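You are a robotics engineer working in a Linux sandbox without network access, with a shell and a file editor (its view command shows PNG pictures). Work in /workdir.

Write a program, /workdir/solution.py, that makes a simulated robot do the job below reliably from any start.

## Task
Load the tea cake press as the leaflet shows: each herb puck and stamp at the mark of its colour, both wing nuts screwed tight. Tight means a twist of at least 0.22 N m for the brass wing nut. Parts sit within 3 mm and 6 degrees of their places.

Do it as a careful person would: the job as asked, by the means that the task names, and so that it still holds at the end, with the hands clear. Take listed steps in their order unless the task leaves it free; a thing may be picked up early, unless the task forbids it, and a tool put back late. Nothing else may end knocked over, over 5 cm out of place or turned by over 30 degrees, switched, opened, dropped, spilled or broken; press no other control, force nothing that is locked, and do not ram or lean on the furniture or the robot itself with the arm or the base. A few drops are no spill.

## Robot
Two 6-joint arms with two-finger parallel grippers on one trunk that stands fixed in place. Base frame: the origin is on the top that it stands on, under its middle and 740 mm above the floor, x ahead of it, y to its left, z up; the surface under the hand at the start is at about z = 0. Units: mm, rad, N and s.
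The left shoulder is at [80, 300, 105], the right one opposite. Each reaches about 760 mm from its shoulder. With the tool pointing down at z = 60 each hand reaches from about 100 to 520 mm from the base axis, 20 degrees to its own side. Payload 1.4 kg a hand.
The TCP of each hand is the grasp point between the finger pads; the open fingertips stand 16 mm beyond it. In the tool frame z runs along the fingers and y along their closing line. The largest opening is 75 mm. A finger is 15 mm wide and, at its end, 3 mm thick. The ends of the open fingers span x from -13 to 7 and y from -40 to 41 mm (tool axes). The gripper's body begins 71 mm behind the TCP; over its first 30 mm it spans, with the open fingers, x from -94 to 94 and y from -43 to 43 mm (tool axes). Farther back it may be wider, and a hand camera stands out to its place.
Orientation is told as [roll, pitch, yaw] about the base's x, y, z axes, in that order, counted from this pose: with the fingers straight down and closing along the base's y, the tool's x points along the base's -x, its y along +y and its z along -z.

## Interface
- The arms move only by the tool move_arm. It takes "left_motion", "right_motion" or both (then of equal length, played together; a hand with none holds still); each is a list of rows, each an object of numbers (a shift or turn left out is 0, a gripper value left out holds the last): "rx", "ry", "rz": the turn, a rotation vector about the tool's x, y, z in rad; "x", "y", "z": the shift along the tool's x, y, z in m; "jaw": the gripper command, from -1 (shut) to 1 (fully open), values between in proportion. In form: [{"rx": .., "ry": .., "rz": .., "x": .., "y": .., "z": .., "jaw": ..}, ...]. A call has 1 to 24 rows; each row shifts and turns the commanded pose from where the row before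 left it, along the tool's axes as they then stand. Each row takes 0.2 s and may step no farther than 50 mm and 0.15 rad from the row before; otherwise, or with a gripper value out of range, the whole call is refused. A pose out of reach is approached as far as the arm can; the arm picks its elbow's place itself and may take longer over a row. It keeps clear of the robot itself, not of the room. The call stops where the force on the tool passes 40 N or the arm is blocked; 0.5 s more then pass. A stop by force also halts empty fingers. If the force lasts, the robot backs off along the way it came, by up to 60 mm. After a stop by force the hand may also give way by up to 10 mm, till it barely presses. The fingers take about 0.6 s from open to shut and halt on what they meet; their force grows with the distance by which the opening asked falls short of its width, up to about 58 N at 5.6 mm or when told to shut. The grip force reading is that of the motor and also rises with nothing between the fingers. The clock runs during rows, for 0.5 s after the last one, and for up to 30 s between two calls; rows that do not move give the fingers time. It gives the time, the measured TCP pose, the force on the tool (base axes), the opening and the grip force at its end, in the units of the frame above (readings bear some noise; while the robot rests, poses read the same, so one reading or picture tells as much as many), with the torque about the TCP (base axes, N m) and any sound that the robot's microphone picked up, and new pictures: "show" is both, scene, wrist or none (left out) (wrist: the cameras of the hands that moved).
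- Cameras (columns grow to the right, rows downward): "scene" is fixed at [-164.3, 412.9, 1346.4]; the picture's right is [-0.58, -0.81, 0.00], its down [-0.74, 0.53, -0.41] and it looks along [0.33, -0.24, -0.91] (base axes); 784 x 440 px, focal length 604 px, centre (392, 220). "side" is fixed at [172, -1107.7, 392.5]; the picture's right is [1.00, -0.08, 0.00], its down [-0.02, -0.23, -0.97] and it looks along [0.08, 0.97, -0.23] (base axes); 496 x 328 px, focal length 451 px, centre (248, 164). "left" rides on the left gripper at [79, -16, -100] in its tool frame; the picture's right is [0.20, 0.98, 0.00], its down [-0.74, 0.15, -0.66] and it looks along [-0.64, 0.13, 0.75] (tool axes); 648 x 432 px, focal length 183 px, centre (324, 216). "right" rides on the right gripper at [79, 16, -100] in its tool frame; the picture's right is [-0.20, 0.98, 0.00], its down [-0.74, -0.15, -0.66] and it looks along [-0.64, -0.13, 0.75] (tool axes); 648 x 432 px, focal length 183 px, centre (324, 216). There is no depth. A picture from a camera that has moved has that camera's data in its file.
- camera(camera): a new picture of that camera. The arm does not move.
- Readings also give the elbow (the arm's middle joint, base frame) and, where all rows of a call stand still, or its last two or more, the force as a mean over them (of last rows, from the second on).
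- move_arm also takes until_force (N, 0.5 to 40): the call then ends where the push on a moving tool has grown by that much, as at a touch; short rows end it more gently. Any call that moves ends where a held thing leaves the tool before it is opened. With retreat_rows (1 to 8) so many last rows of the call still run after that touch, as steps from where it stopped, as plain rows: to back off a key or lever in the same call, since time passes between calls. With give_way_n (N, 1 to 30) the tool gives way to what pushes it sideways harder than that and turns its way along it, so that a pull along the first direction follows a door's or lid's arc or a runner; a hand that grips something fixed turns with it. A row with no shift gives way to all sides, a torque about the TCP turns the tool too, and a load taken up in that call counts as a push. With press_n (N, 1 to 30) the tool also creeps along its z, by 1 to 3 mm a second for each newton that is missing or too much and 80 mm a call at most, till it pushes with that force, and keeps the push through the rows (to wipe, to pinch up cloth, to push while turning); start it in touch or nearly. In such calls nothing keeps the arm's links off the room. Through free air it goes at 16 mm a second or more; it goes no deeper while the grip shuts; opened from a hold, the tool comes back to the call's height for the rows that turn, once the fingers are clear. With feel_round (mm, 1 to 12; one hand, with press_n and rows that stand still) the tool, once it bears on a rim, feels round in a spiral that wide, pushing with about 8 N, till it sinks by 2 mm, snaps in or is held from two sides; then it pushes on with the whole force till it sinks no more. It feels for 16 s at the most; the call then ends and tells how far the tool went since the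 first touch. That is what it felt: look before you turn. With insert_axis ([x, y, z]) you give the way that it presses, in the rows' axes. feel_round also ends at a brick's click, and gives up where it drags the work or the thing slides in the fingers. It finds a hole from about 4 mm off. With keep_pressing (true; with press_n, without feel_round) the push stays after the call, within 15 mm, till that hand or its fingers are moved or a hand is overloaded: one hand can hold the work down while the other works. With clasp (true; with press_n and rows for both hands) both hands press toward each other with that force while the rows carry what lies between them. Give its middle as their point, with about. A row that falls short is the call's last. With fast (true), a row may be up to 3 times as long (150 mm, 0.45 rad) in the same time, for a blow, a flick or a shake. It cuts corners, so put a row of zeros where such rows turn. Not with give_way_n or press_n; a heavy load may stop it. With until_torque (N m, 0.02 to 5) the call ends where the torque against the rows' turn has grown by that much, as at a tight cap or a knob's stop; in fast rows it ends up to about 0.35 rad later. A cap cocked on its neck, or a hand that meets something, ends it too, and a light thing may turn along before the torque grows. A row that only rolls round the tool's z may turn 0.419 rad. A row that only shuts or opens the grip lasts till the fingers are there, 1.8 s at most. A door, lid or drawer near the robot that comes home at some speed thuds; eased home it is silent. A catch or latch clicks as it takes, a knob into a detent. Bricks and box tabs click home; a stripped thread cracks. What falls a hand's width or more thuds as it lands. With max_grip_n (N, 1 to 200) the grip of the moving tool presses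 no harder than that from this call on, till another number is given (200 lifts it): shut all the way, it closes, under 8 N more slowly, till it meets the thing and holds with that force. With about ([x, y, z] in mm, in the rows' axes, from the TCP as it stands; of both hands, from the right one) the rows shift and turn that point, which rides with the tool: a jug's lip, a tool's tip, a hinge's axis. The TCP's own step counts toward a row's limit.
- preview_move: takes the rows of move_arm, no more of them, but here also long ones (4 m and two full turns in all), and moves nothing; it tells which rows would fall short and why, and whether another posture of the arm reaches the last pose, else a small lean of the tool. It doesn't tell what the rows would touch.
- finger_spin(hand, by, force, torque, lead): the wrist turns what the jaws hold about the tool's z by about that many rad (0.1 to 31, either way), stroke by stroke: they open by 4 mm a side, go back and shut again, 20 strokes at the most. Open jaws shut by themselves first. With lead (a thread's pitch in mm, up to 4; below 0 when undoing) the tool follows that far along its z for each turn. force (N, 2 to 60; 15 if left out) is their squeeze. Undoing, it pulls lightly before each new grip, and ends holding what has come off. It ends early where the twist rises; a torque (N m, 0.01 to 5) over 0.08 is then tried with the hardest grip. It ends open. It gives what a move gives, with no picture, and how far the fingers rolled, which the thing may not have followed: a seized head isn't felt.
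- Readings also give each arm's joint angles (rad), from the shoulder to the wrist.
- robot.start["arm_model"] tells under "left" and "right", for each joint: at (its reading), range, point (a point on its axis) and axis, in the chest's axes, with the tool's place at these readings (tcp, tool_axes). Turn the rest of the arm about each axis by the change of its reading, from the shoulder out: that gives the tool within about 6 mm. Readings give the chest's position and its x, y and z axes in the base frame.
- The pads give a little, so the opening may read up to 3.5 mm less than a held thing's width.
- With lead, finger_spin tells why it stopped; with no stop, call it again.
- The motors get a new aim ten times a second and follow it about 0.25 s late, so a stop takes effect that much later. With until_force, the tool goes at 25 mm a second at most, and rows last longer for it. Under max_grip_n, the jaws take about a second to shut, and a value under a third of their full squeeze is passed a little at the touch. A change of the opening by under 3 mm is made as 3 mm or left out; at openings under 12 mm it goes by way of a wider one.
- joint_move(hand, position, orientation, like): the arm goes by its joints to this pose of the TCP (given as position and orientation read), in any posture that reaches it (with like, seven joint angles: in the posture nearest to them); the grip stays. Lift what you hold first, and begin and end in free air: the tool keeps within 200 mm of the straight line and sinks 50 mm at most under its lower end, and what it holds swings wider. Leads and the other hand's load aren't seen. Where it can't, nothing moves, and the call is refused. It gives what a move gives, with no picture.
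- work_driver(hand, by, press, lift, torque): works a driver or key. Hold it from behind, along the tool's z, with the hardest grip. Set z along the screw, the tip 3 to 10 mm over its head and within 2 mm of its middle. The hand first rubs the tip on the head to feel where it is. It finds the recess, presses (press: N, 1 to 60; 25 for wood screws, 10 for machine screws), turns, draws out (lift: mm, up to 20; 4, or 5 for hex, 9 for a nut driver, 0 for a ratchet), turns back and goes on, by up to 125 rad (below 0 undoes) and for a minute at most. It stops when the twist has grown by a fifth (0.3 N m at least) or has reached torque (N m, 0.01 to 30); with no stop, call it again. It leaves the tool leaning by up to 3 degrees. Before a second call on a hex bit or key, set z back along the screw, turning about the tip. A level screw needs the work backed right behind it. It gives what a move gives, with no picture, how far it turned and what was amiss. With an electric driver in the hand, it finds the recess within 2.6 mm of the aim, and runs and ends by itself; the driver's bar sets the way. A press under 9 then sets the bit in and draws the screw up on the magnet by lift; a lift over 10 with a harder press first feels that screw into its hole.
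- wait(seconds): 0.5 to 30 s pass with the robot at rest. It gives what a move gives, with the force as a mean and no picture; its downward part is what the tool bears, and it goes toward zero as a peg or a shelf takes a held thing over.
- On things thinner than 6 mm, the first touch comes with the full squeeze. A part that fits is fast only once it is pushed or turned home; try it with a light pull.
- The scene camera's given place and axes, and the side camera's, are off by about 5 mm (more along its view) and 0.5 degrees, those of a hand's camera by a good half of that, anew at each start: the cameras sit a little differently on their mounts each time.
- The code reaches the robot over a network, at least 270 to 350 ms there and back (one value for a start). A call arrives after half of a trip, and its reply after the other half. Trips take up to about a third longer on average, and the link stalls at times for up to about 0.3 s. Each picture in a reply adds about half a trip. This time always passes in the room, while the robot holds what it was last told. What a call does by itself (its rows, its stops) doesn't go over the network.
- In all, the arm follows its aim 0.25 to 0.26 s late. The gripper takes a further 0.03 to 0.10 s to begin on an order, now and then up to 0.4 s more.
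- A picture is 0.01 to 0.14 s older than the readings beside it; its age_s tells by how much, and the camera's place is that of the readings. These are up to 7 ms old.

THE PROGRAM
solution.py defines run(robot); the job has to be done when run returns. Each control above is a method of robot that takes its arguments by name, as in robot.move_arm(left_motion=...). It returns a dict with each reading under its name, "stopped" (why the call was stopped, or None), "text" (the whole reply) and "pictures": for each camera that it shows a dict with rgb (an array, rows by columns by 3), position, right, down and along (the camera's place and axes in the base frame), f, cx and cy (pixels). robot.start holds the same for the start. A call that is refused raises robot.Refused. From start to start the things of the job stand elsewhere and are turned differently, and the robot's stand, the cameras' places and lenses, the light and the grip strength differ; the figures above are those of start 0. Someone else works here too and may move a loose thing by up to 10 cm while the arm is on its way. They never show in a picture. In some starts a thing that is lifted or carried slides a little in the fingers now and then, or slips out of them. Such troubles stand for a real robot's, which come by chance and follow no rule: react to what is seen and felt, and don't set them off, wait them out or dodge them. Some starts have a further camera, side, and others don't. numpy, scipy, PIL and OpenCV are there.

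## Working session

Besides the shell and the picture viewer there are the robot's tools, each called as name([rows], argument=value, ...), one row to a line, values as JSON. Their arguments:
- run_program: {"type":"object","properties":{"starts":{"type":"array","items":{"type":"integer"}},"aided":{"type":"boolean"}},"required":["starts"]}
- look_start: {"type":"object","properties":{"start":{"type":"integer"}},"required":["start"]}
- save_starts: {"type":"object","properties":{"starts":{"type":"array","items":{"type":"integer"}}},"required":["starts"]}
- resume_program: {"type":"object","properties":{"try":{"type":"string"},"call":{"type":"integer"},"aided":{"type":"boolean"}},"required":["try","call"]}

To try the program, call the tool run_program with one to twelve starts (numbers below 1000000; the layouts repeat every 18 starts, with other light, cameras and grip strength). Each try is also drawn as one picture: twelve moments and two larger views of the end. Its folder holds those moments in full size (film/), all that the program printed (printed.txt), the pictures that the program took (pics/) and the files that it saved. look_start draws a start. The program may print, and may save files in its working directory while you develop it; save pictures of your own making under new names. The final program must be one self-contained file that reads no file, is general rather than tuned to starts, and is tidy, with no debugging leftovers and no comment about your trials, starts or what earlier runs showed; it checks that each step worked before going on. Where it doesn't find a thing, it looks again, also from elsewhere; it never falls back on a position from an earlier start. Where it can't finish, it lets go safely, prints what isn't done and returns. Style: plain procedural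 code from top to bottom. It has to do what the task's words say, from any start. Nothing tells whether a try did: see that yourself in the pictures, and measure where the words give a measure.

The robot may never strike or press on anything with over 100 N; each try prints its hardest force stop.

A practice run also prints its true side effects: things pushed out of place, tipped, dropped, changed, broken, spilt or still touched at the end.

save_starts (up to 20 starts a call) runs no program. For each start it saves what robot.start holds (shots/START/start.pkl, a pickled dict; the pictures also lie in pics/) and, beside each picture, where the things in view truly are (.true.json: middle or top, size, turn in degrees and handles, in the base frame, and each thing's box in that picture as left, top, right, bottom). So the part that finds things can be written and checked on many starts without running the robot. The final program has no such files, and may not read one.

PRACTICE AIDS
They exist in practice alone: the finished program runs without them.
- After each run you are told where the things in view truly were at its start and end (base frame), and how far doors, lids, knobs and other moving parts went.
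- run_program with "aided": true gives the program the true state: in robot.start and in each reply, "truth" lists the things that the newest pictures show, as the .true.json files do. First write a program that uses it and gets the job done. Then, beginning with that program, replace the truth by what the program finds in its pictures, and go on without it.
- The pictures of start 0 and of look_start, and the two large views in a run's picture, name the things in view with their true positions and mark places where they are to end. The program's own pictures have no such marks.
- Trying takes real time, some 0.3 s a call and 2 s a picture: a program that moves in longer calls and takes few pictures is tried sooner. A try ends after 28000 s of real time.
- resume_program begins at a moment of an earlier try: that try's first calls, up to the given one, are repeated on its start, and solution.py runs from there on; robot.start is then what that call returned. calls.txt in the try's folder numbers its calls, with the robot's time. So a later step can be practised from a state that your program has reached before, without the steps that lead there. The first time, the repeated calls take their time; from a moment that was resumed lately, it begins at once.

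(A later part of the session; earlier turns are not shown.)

run_program(starts=[300,301,302,303,304,305,306,307,308,309,310,311])

```text
start 300: the program ran to its end; ended at 934 s after 402 calls; force stops 0; side effects: none; picture: runs/039_start300/film.png
truly, at the start (base frame, mm): press bed middle [336.0, 160.0, 59.0], turned -129.0 degrees; mould ring middle [249.0, 529.0, 25.0], turned 44.0 degrees; hawthorn puck middle [314.0, 372.0, 16.0], turned -90.0 degrees; red stamp middle [322.0, -120.0, 27.0], turned 16.0 degrees; mould ring middle [243.0, 455.0, 25.0], turned -90.0 degrees; chrysanthemum puck middle [310.0, 528.0, 16.0], turned -2.0 degrees; yellow stamp middle [347.0, -178.0, 27.0], turned -124.0 degrees; mould ring middle [243.0, 372.0, 25.0], turned -90.0 degrees; mint puck middle [318.0, 427.0, 16.0], turned -105.0 degrees; green stamp middle [331.0, -41.0, 27.0], turned -84.0 degrees; press beam middle [376.0, 455.0, 15.0], turned -90.0 degrees; black collar middle [254.0, -138.0, 15.0], turned 102.0 degrees; black collar middle [213.0, -139.0, 15.0], turned 116.0 degrees; brass wing nut middle [244.0, -25.0, 20.0], turned -77.0 degrees; brass wing nut middle [256.0, -190.0, 20.0], turned 65.0 degrees; mould board middle [303.0, 455.0, 6.0], turned -90.0 degrees
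truly, at the end (base frame, mm): press bed middle [336.0, 160.0, 59.0], turned -129.0 degrees; mould ring middle [337.0, 160.0, 35.0], turned -97.0 degrees; hawthorn puck middle [370.0, 203.0, 32.0], turned 155.0 degrees; red stamp middle [370.0, 202.0, 59.0], turned 38.0 degrees; mould ring middle [370.0, 203.0, 35.0], turned 153.0 degrees; chrysanthemum puck middle [337.0, 161.0, 32.0], turned -70.0 degrees; yellow stamp middle [337.0, 160.0, 59.0], turned -35.0 degrees; mould ring middle [303.0, 119.0, 35.0], turned -79.0 degrees; mint puck middle [302.0, 118.0, 32.0], turned -126.0 degrees; green stamp middle [303.0, 119.0, 59.0], turned 109.0 degrees; press beam middle [336.0, 161.0, 85.0], turned -129.0 degrees; black collar middle [272.0, 81.0, 98.0], turned 118.0 degrees; black collar middle [401.0, 239.0, 99.0], turned 108.0 degrees; brass wing nut middle [272.0, 81.0, 117.0], turned 41.0 degrees; brass wing nut middle [401.0, 239.0, 118.0], turned -174.0 degrees; mould board middle [303.0, 455.0, 6.0], turned -90.0 degrees
Mishap at 95 s: the ring is not where or how it was.
Mishap at 101 s: the ring is not where or how it was.
The press is loaded and both wing nuts are tight.
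calls 402 pics 146 real 951 s cpu 47 clock 933.8

start 301: the program ran to its end; ended at 953 s after 425 calls; force stops 0; side effects: none; picture: runs/039_start301/film.png
truly, at the start (base frame, mm): press bed middle [224.0, 89.0, 59.0], turned 144.0 degrees; mould ring middle [252.0, 449.0, 25.0], turned -158.0 degrees; hawthorn puck middle [332.0, 319.0, 16.0], turned -78.0 degrees; red stamp middle [270.0, -210.0, 27.0], turned -33.0 degrees; mould ring middle [246.0, 386.0, 25.0], turned -78.0 degrees; chrysanthemum puck middle [307.0, 506.0, 16.0], turned 90.0 degrees; yellow stamp middle [369.0, -246.0, 27.0], turned 134.0 degrees; mould ring middle [263.0, 304.0, 25.0], turned -78.0 degrees; mint puck middle [315.0, 400.0, 16.0], turned -78.0 degrees; green stamp middle [282.0, -136.0, 27.0], turned 26.0 degrees; press beam middle [376.0, 413.0, 15.0], turned -78.0 degrees; black collar middle [221.0, -142.0, 15.0], turned -76.0 degrees; black collar middle [215.0, -231.0, 15.0], turned 34.0 degrees; brass wing nut middle [222.0, -82.0, 20.0], turned 1.0 degrees; brass wing nut middle [228.0, -279.0, 20.0], turned -165.0 degrees; mould board middle [305.0, 398.0, 6.0], turned -78.0 degrees
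truly, at the end (base frame, mm): press bed middle [224.0, 89.0, 59.0], turned 144.0 degrees; mould ring middle [180.0, 121.0, 35.0], turned 119.0 degrees; hawthorn puck middle [268.0, 58.0, 32.0], turned -124.0 degrees; red stamp middle [268.0, 58.0, 59.0], turned 114.0 degrees; mould ring middle [268.0, 58.0, 35.0], turned 66.0 degrees; chrysanthemum puck middle [224.0, 89.0, 32.0], turned -21.0 degrees; yellow stamp middle [225.0, 89.0, 59.0], turned -172.0 degrees; mould ring middle [225.0, 89.0, 35.0], turned 108.0 degrees; mint puck middle [180.0, 120.0, 32.0], turned -156.0 degrees; green stamp middle [180.0, 121.0, 58.0], turned -80.0 degrees; press beam middle [224.0, 89.0, 85.0], turned 144.0 degrees; black collar middle [306.0, 29.0, 99.0], turned -114.0 degrees; black collar middle [141.0, 148.0, 98.0], turned 152.0 degrees; brass wing nut middle [141.0, 148.0, 117.0], turned 10.0 degrees; brass wing nut middle [307.0, 30.0, 118.0], turned -41.0 degrees; mould board middle [305.0, 398.0, 6.0], turned -78.0 degrees
The press is loaded and both wing nuts are tight.
calls 425 pics 149 real 994 s cpu 47 clock 953.1

start 302: the program ran to its end; ended at 982 s after 418 calls; force stops 0; side effects: none; picture: runs/039_start302/film.png
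truly, at the start (base frame, mm): press bed middle [235.0, 133.0, 59.0], turned 95.0 degrees; mould ring middle [189.0, 543.0, 25.0], turned 19.0 degrees; hawthorn puck middle [300.0, 374.0, 16.0], turned -76.0 degrees; red stamp middle [279.0, -196.0, 27.0], turned -140.0 degrees; mould ring middle [212.0, 438.0, 25.0], turned -76.0 degrees; chrysanthemum puck middle [261.0, 536.0, 16.0], turned -76.0 degrees; yellow stamp middle [295.0, -261.0, 27.0], turned 155.0 degrees; mould ring middle [231.0, 358.0, 25.0], turned -76.0 degrees; mint puck middle [265.0, 475.0, 16.0], turned -6.0 degrees; green stamp middle [305.0, -56.0, 27.0], turned -45.0 degrees; press beam middle [341.0, 470.0, 15.0], turned -76.0 degrees; black collar middle [172.0, -159.0, 15.0], turned 149.0 degrees; black collar middle [173.0, -203.0, 15.0], turned 120.0 degrees; brass wing nut middle [231.0, -34.0, 20.0], turned -56.0 degrees; brass wing nut middle [228.0, -225.0, 20.0], turned 95.0 degrees; mould board middle [270.0, 452.0, 6.0], turned -76.0 degrees
truly, at the end (base frame, mm): press bed middle [235.0, 133.0, 59.0], turned 95.0 degrees; mould ring middle [234.0, 133.0, 35.0], turned 10.0 degrees; hawthorn puck middle [239.0, 79.0, 32.0], turned 176.0 degrees; red stamp middle [239.0, 80.0, 59.0], turned -2.0 degrees; mould ring middle [239.0, 80.0, 35.0], turned -78.0 degrees; yellow stamp middle [234.0, 132.0, 59.0], turned -145.0 degrees; mould ring middle [230.0, 187.0, 35.0], turned 179.0 degrees; mint puck middle [230.0, 186.0, 32.0], turned -73.0 degrees; green stamp middle [231.0, 187.0, 58.0], turned -117.0 degrees; press beam middle [235.0, 133.0, 85.0], turned 95.0 degrees; black collar middle [242.0, 32.0, 99.0], turned -164.0 degrees; brass wing nut middle [243.0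, 31.0, 118.0], turned -100.0 degrees; brass wing nut middle [226.0, 235.0, 117.0], turned -138.0 degrees; mould board middle [270.0, 452.0, 6.0], turned -76.0 degrees; stamp board middle [248.0, -153.0, 6.0], turned -88.0 degrees
Mishap at 56 s: the ring is not where or how it was.
Mishap at 308 s: the beam slipped out of the fingers.
The press is loaded and both wing nuts are tight.
calls 418 pics 154 real 1016 s cpu 51 clock 982.1

start 303: the program ran to its end; ended at 883 s after 372 calls; force stops 0; side effects: none; picture: runs/039_start303/film.png
truly, at the start (base frame, mm): press bed middle [279.0, 154.0, 59.0], turned 26.0 degrees; mould ring middle [234.0, 530.0, 25.0], turned -59.0 degrees; hawthorn puck middle [296.0, 335.0, 16.0], turned -85.0 degrees; red stamp middle [315.0, -167.0, 27.0], turned -153.0 degrees; mould ring middle [234.0, 422.0, 25.0], turned -89.0 degrees; chrysanthemum puck middle [302.0, 491.0, 16.0], turned -176.0 degrees; yellow stamp middle [362.0, -216.0, 27.0], turned -79.0 degrees; mould ring middle [233.0, 364.0, 25.0], turned 3.0 degrees; mint puck middle [305.0, 424.0, 16.0], turned -89.0 degrees; green stamp middle [295.0, -108.0, 27.0], turned -36.0 degrees; press beam middle [367.0, 425.0, 15.0], turned -89.0 degrees; black collar middle [298.0, -217.0, 15.0], turned 99.0 degrees; black collar middle [213.0, -149.0, 15.0], turned -23.0 degrees; brass wing nut middle [241.0, -66.0, 20.0], turned -169.0 degrees; brass wing nut middle [254.0, -238.0, 20.0], turned 127.0 degrees; mould board middle [294.0, 424.0, 6.0], turned -89.0 degrees
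truly, at the end (base frame, mm): press bed middle [279.0, 154.0, 59.0], turned 26.0 degrees; mould ring middle [279.0, 154.0, 35.0], turned -124.0 degrees; hawthorn puck middle [231.0, 130.0, 32.0], turned -120.0 degrees; red stamp middle [231.0, 130.0, 59.0], turned -104.0 degrees; mould ring middle [328.0, 177.0, 35.0], turned 93.0 degrees; chrysanthemum puck middle [280.0, 154.0, 32.0], turned 112.0 degrees; yellow stamp middle [279.0, 154.0, 59.0], turned -23.0 degrees; mould ring middle [231.0, 130.0, 35.0], turned -107.0 degrees; mint puck middle [327.0, 176.0, 32.0], turned -89.0 degrees; green stamp middle [328.0, 177.0, 59.0], turned -173.0 degrees; press beam middle [279.0, 154.0, 85.0], turned -154.0 degrees; black collar middle [188.0, 110.0, 99.0], turned 170.0 degrees; black collar middle [371.0, 199.0, 98.0], turned -49.0 degrees; brass wing nut middle [188.0, 109.0, 118.0], turned 143.0 degrees; brass wing nut middle [371.0, 199.0, 117.0], turned -108.0 degrees; mould board middle [294.0, 424.0, 6.0], turned -89.0 degrees
The press is loaded and both wing nuts are tight.
calls 372 pics 136 real 910 s cpu 39 clock 883.0

start 304: the program ran to its end; ended at 877 s after 384 calls; force stops 0; side effects: none; picture: runs/039_start304/film.png
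truly, at the start (base frame, mm): press bed middle [215.0, 135.0, 59.0], turned 142.0 degrees; mould ring middle [178.0, 521.0, 25.0], turned -24.0 degrees; hawthorn puck middle [262.0, 337.0, 16.0], turned -86.0 degrees; red stamp middle [246.0, -219.0, 27.0], turned 93.0 degrees; mould ring middle [186.0, 415.0, 25.0], turned -86.0 degrees; chrysanthemum puck middle [251.0, 503.0, 16.0], turned -86.0 degrees; yellow stamp middle [315.0, -271.0, 27.0], turned -179.0 degrees; mould ring middle [192.0, 332.0, 25.0], turned -86.0 degrees; mint puck middle [263.0, 447.0, 16.0], turned -28.0 degrees; green stamp middle [291.0, -88.0, 27.0], turned -90.0 degrees; press beam middle [319.0, 424.0, 15.0], turned -86.0 degrees; black collar middle [214.0, -129.0, 15.0], turned 171.0 degrees; black collar middle [160.0, -224.0, 15.0], turned -33.0 degrees; brass wing nut middle [174.0, -74.0, 20.0], turned 55.0 degrees; brass wing nut middle [207.0, -287.0, 20.0], turned -20.0 degrees; press leaflet middle [525.0, -104.0, 133.0], turned -76.0 degrees
truly, at the end (base frame, mm): press bed middle [215.0, 135.0, 59.0], turned 142.0 degrees; mould ring middle [172.0, 168.0, 35.0], turned -122.0 degrees; hawthorn puck middle [257.0, 103.0, 32.0], turned -133.0 degrees; red stamp middle [257.0, 102.0, 59.0], turned 158.0 degrees; mould ring middle [215.0, 135.0, 35.0], turned 63.0 degrees; chrysanthemum puck middle [217.0, 134.0, 32.0], turned -174.0 degrees; yellow stamp middle [216.0, 134.0, 59.0], turned -130.0 degrees; mould ring middle [257.0, 102.0, 35.0], turned 89.0 degrees; mint puck middle [173.0, 167.0, 32.0], turned -106.0 degrees; green stamp middle [172.0, 168.0, 58.0], turned 169.0 degrees; press beam middle [214.0, 135.0, 85.0], turned 142.0 degrees; black collar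 middle [134.0, 197.0, 98.0], turned -169.0 degrees; black collar middle [294.0, 71.0, 99.0], turned 26.0 degrees; brass wing nut middle [295.0, 72.0, 118.0], turned 68.0 degrees; brass wing nut middle [134.0, 198.0, 117.0], turned -27.0 degrees; mould board middle [246.0, 419.0, 6.0], turned -86.0 degrees
Mishap at 44 s: the ring slipped out of the fingers.
The press is loaded and both wing nuts are tight.
calls 384 pics 135 real 921 s cpu 39 clock 877.2

start 305: the program ran to its end; ended at 909 s after 416 calls; force stops 0; side effects: none; picture: runs/039_start305/film.png
truly, at the start (base frame, mm): press bed middle [228.0, 106.0, 59.0], turned -32.0 degrees; mould ring middle [279.0, 479.0, 25.0], turned -101.0 degrees; hawthorn puck middle [333.0, 327.0, 16.0], turned 177.0 degrees; red stamp middle [344.0, -265.0, 27.0], turned -107.0 degrees; mould ring middle [263.0, 398.0, 25.0], turned -101.0 degrees; chrysanthemum puck middle [339.0, 480.0, 16.0], turned -77.0 degrees; yellow stamp middle [291.0, -342.0, 27.0], turned 142.0 degrees; mould ring middle [259.0, 327.0, 25.0], turned -66.0 degrees; mint puck middle [333.0, 384.0, 16.0], turned -101.0 degrees; green stamp middle [358.0, -212.0, 27.0], turned -35.0 degrees; press beam middle [394.0, 372.0, 15.0], turned -101.0 degrees; black collar middle [281.0, -201.0, 15.0], turned 28.0 degrees; black collar middle [408.0, -308.0, 7.0], turned -31.0 degrees; brass wing nut middle [265.0, -142.0, 20.0], turned 159.0 degrees; brass wing nut middle [192.0, -333.0, 20.0], turned 46.0 degrees; stamp board middle [296.0, -250.0, 6.0], turned -107.0 degrees
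truly, at the end (base frame, mm): press bed middle [228.0, 106.0, 59.0], turned -32.0 degrees; mould ring middle [274.0, 78.0, 35.0], turned -163.0 degrees; hawthorn puck middle [183.0, 134.0, 32.0], turned 130.0 degrees; red stamp middle [183.0, 134.0, 59.0], turned 162.0 degrees; mould ring middle [229.0, 107.0, 35.0], turned 158.0 degrees; chrysanthemum puck middle [230.0, 106.0, 32.0], turned -167.0 degrees; yellow stamp middle [229.0, 107.0, 59.0], turned -30.0 degrees; mould ring middle [183.0, 135.0, 35.0], turned -168.0 degrees; mint puck middle [274.0, 80.0, 32.0], turned -151.0 degrees; green stamp middle [274.0, 79.0, 58.0], turned 113.0 degrees; press beam middle [228.0, 107.0, 85.0], turned 148.0 degrees; black collar middle [142.0, 161.0, 99.0], turned 11.0 degrees; black collar middle [316.0, 52.0, 98.0], turned 39.0 degrees; brass wing nut middle [142.0, 160.0, 118.0], turned 161.0 degrees; brass wing nut middle [315.0, 53.0, 117.0], turned -5.0 degrees; mould board middle [322.0, 386.0, 6.0], turned -101.0 degrees
The press is loaded and both wing nuts are tight.
calls 416 pics 154 real 953 s cpu 41 clock 909.1

start 306: the program ran to its end; ended at 937 s after 426 calls; force stops 0; side effects: none; picture: runs/039_start306/film.png
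truly, at the start (base frame, mm): press bed middle [353.0, 119.0, 59.0], turned -90.0 degrees; mould ring middle [229.0, 506.0, 25.0], turned -81.0 degrees; hawthorn puck middle [342.0, 371.0, 16.0], turned -169.0 degrees; red stamp middle [293.0, -208.0, 27.0], turned -10.0 degrees; mould ring middle [243.0, 424.0, 25.0], turned -81.0 degrees; chrysanthemum puck middle [308.0, 547.0, 16.0], turned 18.0 degrees; yellow stamp middle [378.0, -227.0, 27.0], turned 128.0 degrees; mould ring middle [256.0, 342.0, 25.0], turned -81.0 degrees; mint puck middle [299.0, 442.0, 16.0], turned 111.0 degrees; green stamp middle [361.0, -90.0, 27.0], turned -62.0 degrees; press beam middle [374.0, 446.0, 15.0], turned -81.0 degrees; black collar middle [381.0, -161.0, 15.0], turned 104.0 degrees; black collar middle [278.0, -69.0, 15.0], turned -57.0 degrees; brass wing nut middle [219.0, -58.0, 20.0], turned -159.0 degrees; brass wing nut middle [243.0, -262.0, 20.0], turned 103.0 degrees; stamp board middle [300.0, -171.0, 6.0], turned -86.0 degrees
truly, at the end (base frame, mm): press bed middle [353.0, 119.0, 59.0], turned -90.0 degrees; mould ring middle [353.0, 120.0, 35.0], turned 180.0 degrees; red stamp middle [353.0, 173.0, 59.0], turned 170.0 degrees; mould ring middle [353.0, 173.0, 35.0], turned -135.0 degrees; chrysanthemum puck middle [353.0, 120.0, 32.0], turned -113.0 degrees; yellow stamp middle [354.0, 120.0, 59.0], turned 173.0 degrees; mould ring middle [352.0, 65.0, 35.0], turned -18.0 degrees; mint puck middle [352.0, 65.0, 32.0], turned -10.0 degrees; green stamp middle [352.0, 65.0, 58.0], turned -98.0 degrees; press beam middle [353.0, 119.0, 85.0], turned 90.0 degrees; black collar middle [352.0, 18.0, 98.0], turned 169.0 degrees; black collar middle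 [354.0, 221.0, 99.0], turned -9.0 degrees; brass wing nut middle [352.0, 17.0, 117.0], turned -163.0 degrees; brass wing nut middle [353.0, 221.0, 118.0], turned -153.0 degrees; mould board middle [302.0, 434.0, 6.0], turned -81.0 degrees; stamp board middle [300.0, -170.0, 6.0], turned -86.0 degrees
Mishap at 96 s: the ring slipped out of the fingers.
Mishap at 265 s: the right arm cannot reach there.
Mishap at 309 s: the stamp is not where or how it was.
The press is loaded and both wing nuts are tight.
calls 426 pics 167 real 998 s cpu 63 clock 937.0

start 307: the program ran to its end; ended at 901 s after 408 calls; force stops 0; side effects: none; picture: runs/039_start307/film.png
truly, at the start (base frame, mm): press bed middle [317.0, 130.0, 59.0], turned -160.0 degrees; mould ring middle [298.0, 506.0, 25.0], turned -114.0 degrees; hawthorn puck middle [304.0, 339.0, 16.0], turned 67.0 degrees; red stamp middle [366.0, -141.0, 27.0], turned 35.0 degrees; mould ring middle [265.0, 430.0, 25.0], turned -114.0 degrees; chrysanthemum puck middle [363.0, 477.0, 16.0], turned -114.0 degrees; yellow stamp middle [398.0, -237.0, 27.0], turned -37.0 degrees; mould ring middle [231.0, 354.0, 25.0], turned -114.0 degrees; mint puck middle [330.0, 402.0, 16.0], turned -114.0 degrees; green stamp middle [366.0, -80.0, 27.0], turned -145.0 degrees; press beam middle [386.0, 376.0, 15.0], turned -114.0 degrees; black collar middle [220.0, -98.0, 15.0], turned 153.0 degrees; black collar middle [313.0, -162.0, 15.0], turned 63.0 degrees; brass wing nut middle [276.0, -81.0, 20.0], turned 73.0 degrees; brass wing nut middle [327.0, -228.0, 20.0], turned 169.0 degrees; mould board middle [320.0, 406.0, 6.0], turned -114.0 degrees
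truly, at the end (base frame, mm): press bed middle [317.0, 131.0, 59.0], turned -160.0 degrees; mould ring middle [267.0, 112.0, 35.0], turned -135.0 degrees; hawthorn puck middle [367.0, 150.0, 32.0], turned 75.0 degrees; red stamp middle [368.0, 148.0, 59.0], turned 86.0 degrees; mould ring middle [317.0, 131.0, 35.0], turned 94.0 degrees; chrysanthemum puck middle [318.0, 131.0, 32.0], turned -175.0 degrees; yellow stamp middle [317.0, 130.0, 59.0], turned 3.0 degrees; mould ring middle [368.0, 149.0, 35.0], turned 129.0 degrees; mint puck middle [268.0, 113.0, 32.0], turned -174.0 degrees; green stamp middle [268.0, 112.0, 58.0], turned 101.0 degrees; press beam middle [317.0, 130.0, 85.0], turned -160.0 degrees; black collar middle [414.0, 164.0, 99.0], turned 127.0 degrees; black collar middle [221.0, 95.0, 98.0], turned -59.0 degrees; brass wing nut middle [221.0, 96.0, 117.0], turned -28.0 degrees; brass wing nut middle [413.0, 165.0, 118.0], turned -53.0 degrees; mould board middle [320.0, 406.0, 6.0], turned -114.0 degrees
Mishap at 53 s: the ring is not where or how it was.
The press is loaded and both wing nuts are tight.
calls 408 pics 154 real 948 s cpu 44 clock 901.1

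start 308: the program ran to its end; ended at 961 s after 439 calls; force stops 0; side effects: none; picture: runs/039_start308/film.png
truly, at the start (base frame, mm): press bed middle [257.0, 182.0, 59.0], turned 135.0 degrees; mould ring middle [242.0, 566.0, 25.0], turned 9.0 degrees; hawthorn puck middle [318.0, 437.0, 16.0], turned -169.0 degrees; red stamp middle [319.0, -144.0, 27.0], turned -20.0 degrees; mould ring middle [236.0, 495.0, 25.0], turned -83.0 degrees; chrysanthemum puck middle [296.0, 586.0, 16.0], turned -83.0 degrees; yellow stamp middle [338.0, -222.0, 27.0], turned -95.0 degrees; mould ring middle [246.0, 412.0, 25.0], turned -83.0 degrees; mint puck middle [314.0, 513.0, 16.0], turned -34.0 degrees; green stamp middle [364.0, -67.0, 27.0], turned 142.0 degrees; press beam middle [368.0, 511.0, 15.0], turned -83.0 degrees; black collar middle [292.0, -92.0, 15.0], turned 70.0 degrees; black collar middle [209.0, -164.0, 15.0], turned 155.0 degrees; brass wing nut middle [263.0, -44.0, 20.0], turned 175.0 degrees; brass wing nut middle [264.0, -235.0, 20.0], turned 39.0 degrees; mould board middle [296.0, 502.0, 6.0], turned -83.0 degrees
truly, at the end (base frame, mm): press bed middle [257.0, 182.0, 59.0], turned 135.0 degrees; mould ring middle [257.0, 182.0, 35.0], turned 39.0 degrees; hawthorn puck middle [295.0, 143.0, 32.0], turned 100.0 degrees; red stamp middle [295.0, 143.0, 59.0], turned 2.0 degrees; mould ring middle [295.0, 143.0, 35.0], turned -57.0 degrees; chrysanthemum puck middle [257.0, 182.0, 32.0], turned 179.0 degrees; yellow stamp middle [258.0, 182.0, 59.0], turned 30.0 degrees; mould ring middle [220.0, 220.0, 35.0], turned -157.0 degrees; mint puck middle [221.0, 220.0, 32.0], turned -99.0 degrees; green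 stamp middle [220.0, 220.0, 59.0], turned 54.0 degrees; press beam middle [257.0, 183.0, 85.0], turned 134.0 degrees; black collar middle [328.0, 109.0, 99.0], turned 110.0 degrees; black collar middle [185.0, 254.0, 98.0], turned -91.0 degrees; brass wing nut middle [185.0, 254.0, 117.0], turned 57.0 degrees; brass wing nut middle [329.0, 109.0, 118.0], turned -171.0 degrees; mould board middle [296.0, 502.0, 6.0], turned -83.0 degrees
Mishap at 103 s: the ring slipped out of the fingers.
Mishap at 138 s: the puck is not where or how it was.
Mishap at 143 s: the puck is not where or how it was.
The press is loaded and both wing nuts are tight.
calls 439 pics 159 real 983 s cpu 47 clock 961.0

start 309: the program ran to its end; ended at 972 s after 458 calls; force stops 0; side effects: none; picture: runs/039_start309/film.png
truly, at the start (base frame, mm): press bed middle [279.0, 140.0, 59.0], turned -3.0 degrees; mould ring middle [234.0, 441.0, 25.0], turned -90.0 degrees; hawthorn puck middle [305.0, 275.0, 16.0], turned -90.0 degrees; red stamp middle [367.0, -192.0, 27.0], turned -95.0 degrees; mould ring middle [234.0, 358.0, 25.0], turned -90.0 degrees; chrysanthemum puck middle [307.0, 460.0, 16.0], turned 160.0 degrees; yellow stamp middle [311.0, -324.0, 27.0], turned 49.0 degrees; mould ring middle [234.0, 275.0, 25.0], turned -90.0 degrees; mint puck middle [307.0, 367.0, 16.0], turned 77.0 degrees; green stamp middle [341.0, -138.0, 27.0], turned -90.0 degrees; press beam middle [367.0, 358.0, 15.0], turned -90.0 degrees; black collar middle [277.0, -213.0, 15.0], turned -128.0 degrees; black collar middle [404.0, -239.0, 7.0], turned 180.0 degrees; brass wing nut middle [283.0, -105.0, 20.0], turned 150.0 degrees; brass wing nut middle [236.0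, -307.0, 20.0], turned 102.0 degrees; mould board middle [294.0, 358.0, 6.0], turned -90.0 degrees
truly, at the end (base frame, mm): press bed middle [279.0, 140.0, 59.0], turned -3.0 degrees; mould ring middle [279.0, 140.0, 35.0], turned -172.0 degrees; hawthorn puck middle [225.0, 143.0, 32.0], turned -130.0 degrees; red stamp middle [226.0, 143.0, 59.0], turned -117.0 degrees; mould ring middle [226.0, 143.0, 35.0], turned -155.0 degrees; yellow stamp middle [279.0, 140.0, 59.0], turned 114.0 degrees; mould ring middle [333.0, 137.0, 35.0], turned -96.0 degrees; green stamp middle [333.0, 136.0, 58.0], turned -39.0 degrees; press beam middle [279.0, 141.0, 85.0], turned 177.0 degrees; black collar middle [178.0, 146.0, 99.0], turned -80.0 degrees; black collar middle [382.0, 135.0, 98.0], turned -109.0 degrees; brass wing nut middle [381.0, 134.0, 117.0], turned 42.0 degrees; brass wing nut middle [178.0, 146.0, 118.0], turned -10.0 degrees; mould board middle [294.0, 358.0, 6.0], turned -90.0 degrees; stamp board middle [291.0, -218.0, 6.0], turned -90.0 degrees
Mishap at 71 s: the ring slipped out of the fingers.
Mishap at 300 s: the beam slipped out of the fingers.
Mishap at 678 s: the nut slipped out of the fingers.
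The press is loaded and both wing nuts are tight.
calls 458 pics 175 real 1025 s cpu 58 clock 971.6

start 310: the program ran to its end; ended at 1055 s after 458 calls; force stops 0; side effects: none; picture: runs/039_start310/film.png
truly, at the start (base frame, mm): press bed middle [333.0, 181.0, 59.0], turned 79.0 degrees; mould ring middle [243.0, 550.0, 25.0], turned -74.0 degrees; hawthorn puck middle [357.0, 410.0, 16.0], turned -74.0 degrees; red stamp middle [346.0, -130.0, 27.0], turned -178.0 degrees; mould ring middle [267.0, 486.0, 25.0], turned -173.0 degrees; chrysanthemum puck middle [320.0, 544.0, 16.0], turned 98.0 degrees; yellow stamp middle [325.0, -227.0, 27.0], turned -31.0 degrees; mould ring middle [289.0, 390.0, 25.0], turned -74.0 degrees; mint puck middle [338.0, 480.0, 16.0], turned 72.0 degrees; green stamp middle [374.0, -58.0, 27.0], turned 7.0 degrees; press beam middle [393.0, 507.0, 15.0], turned -74.0 degrees; black collar middle [262.0, -127.0, 15.0], turned -91.0 degrees; black collar middle [274.0, -184.0, 15.0], turned -37.0 degrees; brass wing nut middle [282.0, -62.0, 20.0], turned -160.0 degrees; brass wing nut middle [226.0, -259.0, 20.0], turned 120.0 degrees; mould board middle [323.0, 487.0, 6.0], turned -74.0 degrees
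truly, at the end (base frame, mm): press bed middle [333.0, 181.0, 59.0], turned 79.0 degrees; mould ring middle [343.0, 233.0, 35.0], turned 148.0 degrees; hawthorn puck middle [323.0, 127.0, 32.0], turned -67.0 degrees; red stamp middle [323.0, 126.0, 59.0], turned 138.0 degrees; mould ring middle [333.0, 180.0, 35.0], turned -152.0 degrees; chrysanthemum puck middle [333.0, 179.0, 32.0], turned 28.0 degrees; yellow stamp middle [333.0, 180.0, 59.0], turned 61.0 degrees; mould ring middle [323.0, 127.0, 35.0], turned -75.0 degrees; mint puck middle [343.0, 233.0, 32.0], turned 0.0 degrees; green stamp middle [342.0, 233.0, 59.0], turned 92.0 degrees; press beam middle [333.0, 180.0, 85.0], turned 79.0 degrees; black collar middle [314.0, 80.0, 99.0], turned -81.0 degrees; black collar middle [351.0, 281.0, 98.0], turned -106.0 degrees; brass wing nut middle [352.0, 281.0, 117.0], turned -115.0 degrees; brass wing nut middle [314.0, 80.0, 118.0], turned -48.0 degrees; mould board middle [323.0, 487.0, 6.0], turned -74.0 degrees
Mishap at 57 s: the ring is not where or how it was.
Mishap at 62 s: the ring is not where or how it was.
Mishap at 212 s: the stamp slipped out of the fingers.
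Mishap at 480 s: the nut slipped out of the fingers.
The press is loaded and both wing nuts are tight.
calls 458 pics 173 real 1081 s cpu 78 clock 1054.9

start 311: the program ran to its end; ended at 1056 s after 480 calls; force stops 0; side effects: none; picture: runs/039_start311/film.png
truly, at the start (base frame, mm): press bed middle [234.0, 87.0, 59.0], turned 159.0 degrees; mould ring middle [281.0, 481.0, 25.0], turned -105.0 degrees; hawthorn puck middle [324.0, 324.0, 16.0], turned 78.0 degrees; red stamp middle [309.0, -235.0, 27.0], turned 26.0 degrees; mould ring middle [259.0, 401.0, 25.0], turned -105.0 degrees; chrysanthemum puck middle [342.0, 469.0, 16.0], turned 85.0 degrees; yellow stamp middle [346.0, -286.0, 27.0], turned -83.0 degrees; mould ring middle [237.0, 321.0, 25.0], turned -105.0 degrees; mint puck middle [327.0, 382.0, 16.0], turned -105.0 degrees; green stamp middle [303.0, -134.0, 27.0], turned -57.0 degrees; press beam middle [387.0, 366.0, 15.0], turned -105.0 degrees; black collar middle [215.0, -196.0, 15.0], turned 96.0 degrees; black collar middle [362.0, -232.0, 15.0], turned -86.0 degrees; brass wing nut middle [236.0, -106.0, 20.0], turned -5.0 degrees; brass wing nut middle [284.0, -292.0, 20.0], turned 15.0 degrees; mould board middle [317.0, 385.0, 6.0], turned -105.0 degrees
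truly, at the end (base frame, mm): press bed middle [234.0, 87.0, 59.0], turned 159.0 degrees; mould ring middle [233.0, 87.0, 35.0], turned 48.0 degrees; hawthorn puck middle [284.0, 67.0, 32.0], turned 54.0 degrees; red stamp middle [285.0, 68.0, 59.0], turned -154.0 degrees; mould ring middle [285.0, 68.0, 35.0], turned 81.0 degrees; chrysanthemum puck middle [233.0, 87.0, 32.0], turned 14.0 degrees; yellow stamp middle [233.0, 87.0, 59.0], turned -24.0 degrees; mould ring middle [184.0, 107.0, 35.0], turned -135.0 degrees; mint puck middle [184.0, 108.0, 32.0], turned -172.0 degrees; green stamp middle [184.0, 107.0, 59.0], turned -25.0 degrees; press beam middle [233.0, 87.0, 85.0], turned 159.0 degrees; black collar middle [138.0, 124.0, 98.0], turned 52.0 degrees; black collar middle [329.0, 50.0, 99.0], turned -145.0 degrees; brass wing nut middle [139.0, 124.0, 117.0], turned -155.0 degrees; brass wing nut middle [329.0, 50.0, 118.0], turned -32.0 degrees; mould board middle [317.0, 385.0, 6.0], turned -105.0 degrees
Mishap at 223 s: the stamp is not where or how it was.
Mishap at 320 s: the stamp slipped out of the fingers.
The press is loaded and both wing nuts are tight.
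calls 480 pics 165 real 1077 s cpu 58 clock 1055.4
```

```bash
cd /workdir && for s in 300 308; do echo "=== $s"; grep -v "landmark\|preview" runs/039_start$s/trace.txt | grep -B9 -A9 "MISHAP" | cut -c1-170; done
```

```text
=== 300
33 candidate ring None 0.25 0.92 0.90 [310.8 366.9 7.7] False False
33 candidate ring None 0.22 1.00 0.74 [308.2 505.4 7.7] False False
34 plans 0.43
35 > move_arm left 5  [241.2 367.7 83.8] F [0.5 -0.4 0.9] Mz 0.01 gap 64.10 0.00 
35 part ring None 0.05 0.99 1.00 [0.7 6.5 0.6 | 0.3 -0.3 0.5]
35 part puck red 0.83 0.82 0.72 [0.5 0.5 -0.8 | -0.5 0.9 0.6]
35 part puck green 0.86 0.86 1.00 [-0.2 0.1 0.0 | -0.4 0.1 -0.1]
35 candidate ring None 0.59 0.96 0.72 [269.4 416.5 8.4] True True
35 candidate ring tilted by 90 degrees None 0.24 1.00 0.97 [235.4 389.8 8.5] True False
35 MISHAP the ring is not where or how it was
36 > move_arm left 2  [242.2 367.5 142.4] F [-1.1 -0.3 -1.9] Mz 0.00 gap 64.10 0.00 
37 plans 0.44
38 > move_arm left 5  [254.5 410.6 87.0] F [-0.3 0.1 1.2] Mz -0.06 gap 64.10 0.10 
38 part ring None 0.09 0.96 1.00 [-0.4 0.3 -0.3 | 0.2 -0.5 0.7]
38 form {'ring tilted by 90 degrees': np.float64(0.14)}
38 part puck red 0.93 0.86 1.00 [0.5 -0.7 0.4 | 0.2 0.5 0.4]
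38 part puck yellow 0.80 0.86 0.61 [-0.1 0.9 0.0 | -0.1 0.0 -0.4]
38 part puck green 0.88 0.83 0.67 [1.0 0.0 -0.3 | -0.4 0.2 -0.8]
38 part beam None 0.67 1.00 0.82 [-1.0 -1.0 -1.5 | 1.8 0.6 -0.9]
38 candidate ring None 0.48 1.00 1.00 [276.2 438.1 8.5] True True
38 candidate ring None 0.27 1.00 0.73 [242.5 520.8 9.6] True False
38 candidate ring tilted by 90 degrees None 0.32 1.00 0.89 [357.1 343.7 7.7] True False
38 candidate ring None 0.21 0.99 0.64 [311.9 411.8 8.4] False False
38 candidate ring None 0.21 1.00 0.69 [310.8 372.4 8.6] False False
38 candidate ring tilted by 90 degrees None 0.25 0.81 1.00 [271.4 428.1 7.7] False False
38 MISHAP the ring is not where or how it was
39 > move_arm left 3  [254.8 410.3 145.6] F [-2.2 -0.9 -1.6] Mz -0.03 gap 64.10 0.10 
40 plans 0.44
41 > move_arm left 4  [261.2 431.5 86.0] F [1.8 0.6 0.5] Mz -0.02 gap 64.10 0.00 
41 part ring None 0.68 1.00 1.00 [0.5 0.2 -0.9 | 0.0 -0.3 -0.9]
41 form {'ring tilted by 90 degrees': np.float64(0.29)}
41 part puck red 0.91 0.85 1.00 [-0.2 -0.2 0.5 | 0.3 0.2 -0.3]
41 part puck yellow 0.89 0.82 1.00 [0.5 0.2 -0.3 | -0.1 -0.4 -0.8]
41 part puck green 0.92 0.97 0.78 [-0.1 -0.6 0.5 | 0.0 0.2 1.2]
41 part beam None 0.69 1.00 0.83 [0.7 -1.2 -0.0 | -1.5 0.3 -0.3]
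=== 308
40 part puck red 0.93 0.87 1.00 [-0.1 -0.0 0.2 | 0.0 0.2 -0.2]
40 part puck green 0.89 0.88 0.65 [0.0 0.1 0.2 | 0.0 -0.3 0.2]
41 > move_arm left 2  [244.9 416.9 42.9] F [1.0 0.2 1.4] Mz 0.00 gap 63.80 0.10 
42 > move_arm left 1  [242.7 416.1 40.8] F [1.1 0.1 0.9] Mz 0.02 gap 63.80 0.10 
43 > move_arm left 1  [244.9 417.0 42.0] F [-0.9 -1.0 -1.0] Mz 0.00 gap 63.80 0.10 
44 > move_arm left 1  [243.5 416.3 40.7] F [1.5 0.9 -0.2] Mz -0.02 gap 63.80 0.10 
45 > move_arm left 1 {'max_grip_n': 35} [242.5 416.0 40.6] F [0.1 -0.1 0.4] Mz 0.02 gap 44.10 34.60 
45 gripped ring 44.10 [1.4 -0.1 0.9 | 0.0 0.1 0.1]
46 > move_arm left 2  [243.2 414.4 60.5] F [0.3 -0.2 -0.7] Mz 0.02 gap 27.00 0.10 stopped in row 2 (left hand): the held thing left the tool; the commanded pose is now th
46 MISHAP the ring slipped out of the fingers
47 > move_arm left 2  [242.6 411.8 120.3] F [-3.1 -1.5 -2.2] Mz 0.01 gap 0.00 34.50 
48 > move_arm left 5  [215.0 412.0 168.4] F [-1.1 -0.4 -1.3] Mz 0.01 gap 74.90 0.10 
48 part puck red 0.96 0.87 1.00 [-0.2 0.1 -0.4 | -0.2 0.3 -0.3]
48 candidate ring None 0.62 1.00 1.00 [247.1 406.7 7.1] True True
48 candidate ring None 0.34 0.96 0.93 [295.2 491.2 7.7] False False
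48 candidate ring None 0.31 1.00 0.91 [300.4 423.6 7.4] False False
48 candidate ring None 0.25 1.00 1.00 [236.0 397.4 7.8] False False
48 candidate ring tilted by 90 degrees None 0.30 1.00 1.00 [241.4 370.5 7.2] True False
48 candidate ring None 0.21 1.00 0.71 [199.9 564.0 7.7] True False
--
63 > move_arm left 3  [221.4 219.3 80.4] F [-1.8 0.5 -1.7] Mz 0.06 gap 52.80 0.10 
63 sits ring 0.82 0.64 [0.2 -0.6 -0.2 | -0.0 -0.1 0.0]
63 STEP placing puck 1 133.40
63 plans 0.66
64 > move_arm left 16  [314.7 442.2 64.5] F [2.3 1.2 1.1] Mz 0.01 gap 52.80 0.20 
64 part puck red 0.04 0.00 1.00 [5.7 0.2 0.4 | -0.1 -0.0 0.2]
64 candidate puck red 0.95 0.94 1.00 [290.4 443.9 7.6] True True
64 candidate puck tilted by 90 degrees red 0.46 0.96 1.00 [287.1 440.6 9.3] False False
64 candidate puck tilted by 90 degrees red 0.25 0.89 0.96 [291.5 448.1 8.7] False False
64 MISHAP the puck is not where or how it was
65 > move_arm left 3  [316.5 442.5 123.5] F [-2.9 -1.7 -2.1] Mz -0.02 gap 52.80 0.00 
65 plans 0.67
66 > move_arm left 5  [286.9 453.3 63.9] F [0.5 0.4 0.6] Mz 0.01 gap 52.80 0.10 
66 part puck red 0.02 0.00 1.00 [1.7 -0.2 0.1 | -0.0 0.0 0.1]
66 form {'puck tilted by 90 degrees': np.float64(0.08)}
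66 part puck green 0.85 0.93 0.59 [0.1 -0.7 0.0 | 0.0 -0.0 -0.9]
66 candidate puck red 0.95 0.92 1.00 [253.4 468.4 6.9] True True
66 candidate puck tilted by 90 degrees red 0.35 0.92 1.00 [253.6 460.6 9.5] False False
66 MISHAP the puck is not where or how it was
67 > move_arm left 3  [287.1 453.5 123.5] F [-0.1 -0.1 -2.0] Mz -0.02 gap 52.80 0.10 
68 plans 0.67
69 > move_arm left 6  [251.5 479.9 68.4] F [-0.4 0.8 0.9] Mz 0.02 gap 52.80 0.00 
69 part puck red 0.95 0.95 1.00 [0.3 -0.1 0.0 | -0.0 0.3 1.3]
69 part puck green 0.93 0.85 1.00 [0.3 -0.3 0.2 | -0.4 -0.1 -1.3]
69 part beam None 0.68 1.00 0.71 [-0.9 -1.4 0.1 | 0.4 -0.9 0.7]
70 > move_arm left 2  [250.3 478.4 42.5] F [0.2 -0.1 1.2] Mz 0.03 gap 52.80 0.00 
70 part puck red 0.92 0.92 1.00 [0.0 0.0 0.2 | -0.0 0.2 0.5]
70 part puck green 0.92 0.91 1.00 [-0.1 -0.1 0.4 | 0.1 0.2 -1.0]
```

```bash
cd /workdir && for s in 039_start306 036_start216 036_start220; do echo "=== $s"; grep -v "landmark" runs/$s/trace.txt | grep -B12 -A12 "MISHAP.*reach" | cut -c1-170; done
```

```text
=== 039_start306
112 > move_arm right 15  [375.3 -226.0 95.4] F [-0.9 -0.5 0.8] Mz 0.02 gap 45.90 0.00 
112 part stamp yellow 0.63 0.93 1.00 [-0.0 0.2 0.5 | -0.1 -1.3 2.3]
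112 part collar None 0.79 0.94 1.00 [0.8 1.2 -1.0 | -0.3 0.3 1.0]
113 > move_arm right 2  [375.3 -224.4 73.5] F [-0.6 -0.5 0.4] Mz 0.04 gap 45.90 0.10 
113 part stamp yellow 0.57 0.94 1.00 [0.5 -0.0 -0.6 | -0.2 -1.2 -0.3]
113 part collar None 0.77 0.93 1.00 [0.3 0.1 -0.0 | 0.1 -0.3 0.9]
114 > move_arm right 2  [376.9 -223.6 49.1] F [1.7 -0.1 0.0] Mz 0.05 gap 45.90 0.00 
115 > move_arm right 1 {'max_grip_n': 40} [377.0 -223.9 47.7] F [0.2 0.2 0.8] Mz -0.01 gap 26.10 37.70 
115 gripped stamp 26.10 [0.1 -0.4 1.4 | -0.1 0.0 0.0]
116 > move_arm right 2  [376.8 -223.8 66.8] F [2.1 0.6 -2.2] Mz 0.03 gap 26.10 37.90 
117 > move_arm left 24  [215.5 438.9 174.8] F [-0.2 1.2 0.5] Mz -0.03 gap 34.20 0.10 
118 > move_arm left 4  [190.3 449.1 175.1] F [2.0 1.7 1.5] Mz -0.01 gap 34.20 0.00 
118 MISHAP the right arm cannot reach there
119 > move_arm right 7  [329.7 -227.9 61.3] F [0.0 0.7 -0.3] Mz -0.02 gap 26.10 37.20 
119 part collar None 0.80 0.78 1.00 [0.4 -0.2 -0.1 | -0.4 0.2 -0.0]
119 part nut None 0.76 1.00 0.58 [0.1 -0.5 -0.6 | 1.0 -0.6 0.4]
119 held stamp 0.64 0.68 0.63 [0.6 -0.3 -1.1 | 0.0 0.5 -0.0]
120 > move_arm right 3 {'until_force': 12} [328.9 -228.7 47.7] F [-2.7 -0.7 0.3] Mz -0.03 gap 26.10 37.70 stopped in row 3 (right hand): the force on the tool changed by 
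121 > move_arm right 1  [329.4 -228.5 47.5] F [0.4 -0.1 1.3] Mz -0.02 gap 39.00 0.10 
122 > move_arm right 2  [330.4 -228.7 75.7] F [-0.4 -0.1 -1.1] Mz -0.02 gap 39.00 0.10 
122 plans 2.07
123 > move_arm right 5  [325.7 -229.9 93.4] F [0.2 -0.7 0.5] Mz 0.02 gap 45.00 0.00 
123 part stamp yellow 0.80 0.94 1.00 [-0.6 0.7 -0.6 | -0.2 -3.0 -0.9]
123 part collar None 0.78 0.74 1.00 [0.4 0.1 -0.6 | -0.0 0.1 -0.3]
124 > move_arm right 2  [325.2 -229.3 70.1] F [0.4 -1.5 0.1] Mz 0.01 gap 45.00 0.00 
=== 036_start216
76 > move_arm right 15  [299.3 -213.7 84.1] F [-0.4 0.0 1.8] Mz 0.01 gap 46.00 0.20 
76 part stamp red 0.83 0.92 1.00 [-0.6 -1.9 0.2 | 1.4 0.2 -2.5]
76 part stamp yellow 0.51 0.95 0.92 [-1.7 -1.6 0.9 | -0.1 0.7 0.3]
76 part nut None 0.68 1.00 1.00 [1.6 -1.5 -0.3 | -1.1 -0.7 1.7]
77 > move_arm right 2  [292.6 -206.6 63.4] F [0.2 0.7 0.2] Mz -0.01 gap 46.00 0.00 
77 part stamp red 0.74 0.90 1.00 [0.0 0.0 -1.0 | 0.3 0.1 1.0]
77 part stamp yellow 0.60 0.98 0.66 [-0.7 0.3 0.6 | 0.1 1.6 0.8]
77 part nut None 0.71 1.00 1.00 [-0.3 0.1 0.3 | -0.1 0.3 -0.2]
78 > move_arm right 2  [293.3 -205.4 38.5] F [-0.3 0.1 1.5] Mz -0.02 gap 46.00 0.00 
79 > move_arm right 1 {'max_grip_n': 40} [292.9 -205.6 38.2] F [0.0 -1.2 0.3] Mz 0.00 gap 26.00 37.80 
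79 gripped stamp 26.00 [-0.1 0.3 0.6 | 0.1 0.3 0.4]
80 > move_arm right 2  [294.9 -206.4 54.9] F [-0.4 0.0 -2.6] Mz -0.02 gap 26.00 38.20 
80 MISHAP the right arm cannot reach there
82 > move_arm right 15  [287.0 -198.9 54.6] F [-0.3 0.4 0.0] Mz 0.00 gap 26.00 38.00 
82 part stamp yellow 0.68 0.97 0.91 [1.6 -0.9 -3.1 | 0.6 0.0 2.8]
82 part nut None 0.70 1.00 1.00 [0.3 -0.0 -0.1 | 0.4 -0.1 -0.0]
82 held stamp 0.68 0.91 0.59 [-0.4 -0.2 -0.4 | 0.4 0.4 -0.2]
83 > move_arm right 3 {'until_force': 12} [290.2 -203.2 41.8] F [3.5 2.7 1.9] Mz -0.04 gap 26.00 38.10 
84 > move_arm right 1  [289.1 -204.8 41.7] F [-1.8 -1.5 -0.6] Mz -0.01 gap 40.00 0.10 
85 > move_arm right 2  [289.2 -205.6 71.2] F [0.1 -0.4 -0.8] Mz 0.01 gap 40.00 0.00 
85 plans inf
87 relay [182.0 12.0 0.0] 0.01
88 > move_arm right 10  [289.4 -208.9 90.0] F [1.5 0.1 1.8] Mz 0.02 gap 46.00 0.10 
88 part stamp red 0.79 0.77 1.00 [0.7 0.4 -0.3 | -1.0 -1.0 -0.3]
88 part collar None 0.73 0.68 0.71 [0.1 -1.9 -0.2 | 0.5 0.0 0.0]
=== 036_start220
84 part stamp yellow 0.79 0.95 0.61 [0.0 -1.4 -0.5 | -0.0 0.6 -0.3]
84 part stamp green 0.69 0.94 1.00 [0.4 -0.4 -0.4 | -1.4 -0.1 -0.7]
84 part collar None 0.96 1.00 1.00 [-0.0 0.0 0.3 | -0.6 0.2 0.8]
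84 part collar None 0.88 1.00 1.00 [-0.1 -0.5 -0.1 | -0.3 0.6 -0.5]
85 > move_arm left 2  [343.8 -130.3 48.4] F [0.7 -0.6 1.5] Mz 0.01 gap 45.60 0.10 
86 > move_arm left 1  [344.4 -130.4 46.2] F [-5.1 6.3 -2.1] Mz -0.04 gap 45.60 0.10 
87 > move_arm left 1  [342.0 -129.0 43.9] F [1.3 -3.6 0.0] Mz 0.01 gap 45.60 0.00 
88 > move_arm left 1  [344.1 -129.2 47.7] F [3.9 -7.0 0.9] Mz 0.05 gap 45.60 0.00 
89 > move_arm left 1 {'max_grip_n': 40} [343.2 -130.1 48.8] F [2.7 -4.8 3.6] Mz -0.03 gap 26.10 36.50 
89 gripped stamp 26.10 [-1.8 -0.2 -2.6 | 0.3 -0.5 -0.2]
90 > move_arm left 2  [343.4 -128.6 67.5] F [-4.2 5.7 -3.8] Mz 0.03 gap 26.10 36.30 
91 > move_arm left 20  [343.4 -128.6 135.3] F [0.8 -2.1 -1.0] Mz 0.01 gap 26.10 36.30  left hand out of reach, approached as far as the arm can: row 3 (row 3: the arm can
91 MISHAP the left arm was stopped on its way (out of reach)
92 > move_arm left 24  [355.6 384.2 107.9] F [2.8 0.0 -0.1] Mz 0.00 gap 26.10 36.10 
93 > move_arm left 5  [308.7 417.2 59.4] F [-0.7 0.0 -0.5] Mz -0.03 gap 26.10 36.60 
93 part beam None 0.64 1.00 0.58 [-0.9 -0.6 -0.6 | -0.0 -0.5 0.2]
93 held stamp 0.65 0.71 0.69 [0.8 0.1 0.6 | -0.1 -0.2 -0.0]
94 > move_arm left 3 {'until_force': 12} [312.5 413.5 45.6] F [1.5 1.6 4.5] Mz -0.02 gap 26.10 36.60 
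95 > move_arm left 1  [312.8 413.4 44.6] F [0.4 1.2 -0.6] Mz 0.02 gap 40.20 0.00 
96 > move_arm left 2  [314.3 413.7 73.9] F [-1.1 -0.3 -1.5] Mz 0.00 gap 40.20 0.00 
96 plans 0.54
97 > move_arm left 8  [312.9 413.5 87.3] F [0.1 0.6 1.0] Mz 0.00 gap 46.00 0.10 
97 part stamp red 0.81 0.87 1.00 [-3.5 0.3 -0.2 | 0.8 -1.8 -1.3]
98 > move_arm left 2  [310.0 412.5 66.4] F [0.4 0.3 0.2] Mz 0.00 gap 46.00 0.00 
98 part stamp red 0.80 0.90 1.00 [-0.1 -0.0 0.2 | -0.0 -1.1 0.5]
```

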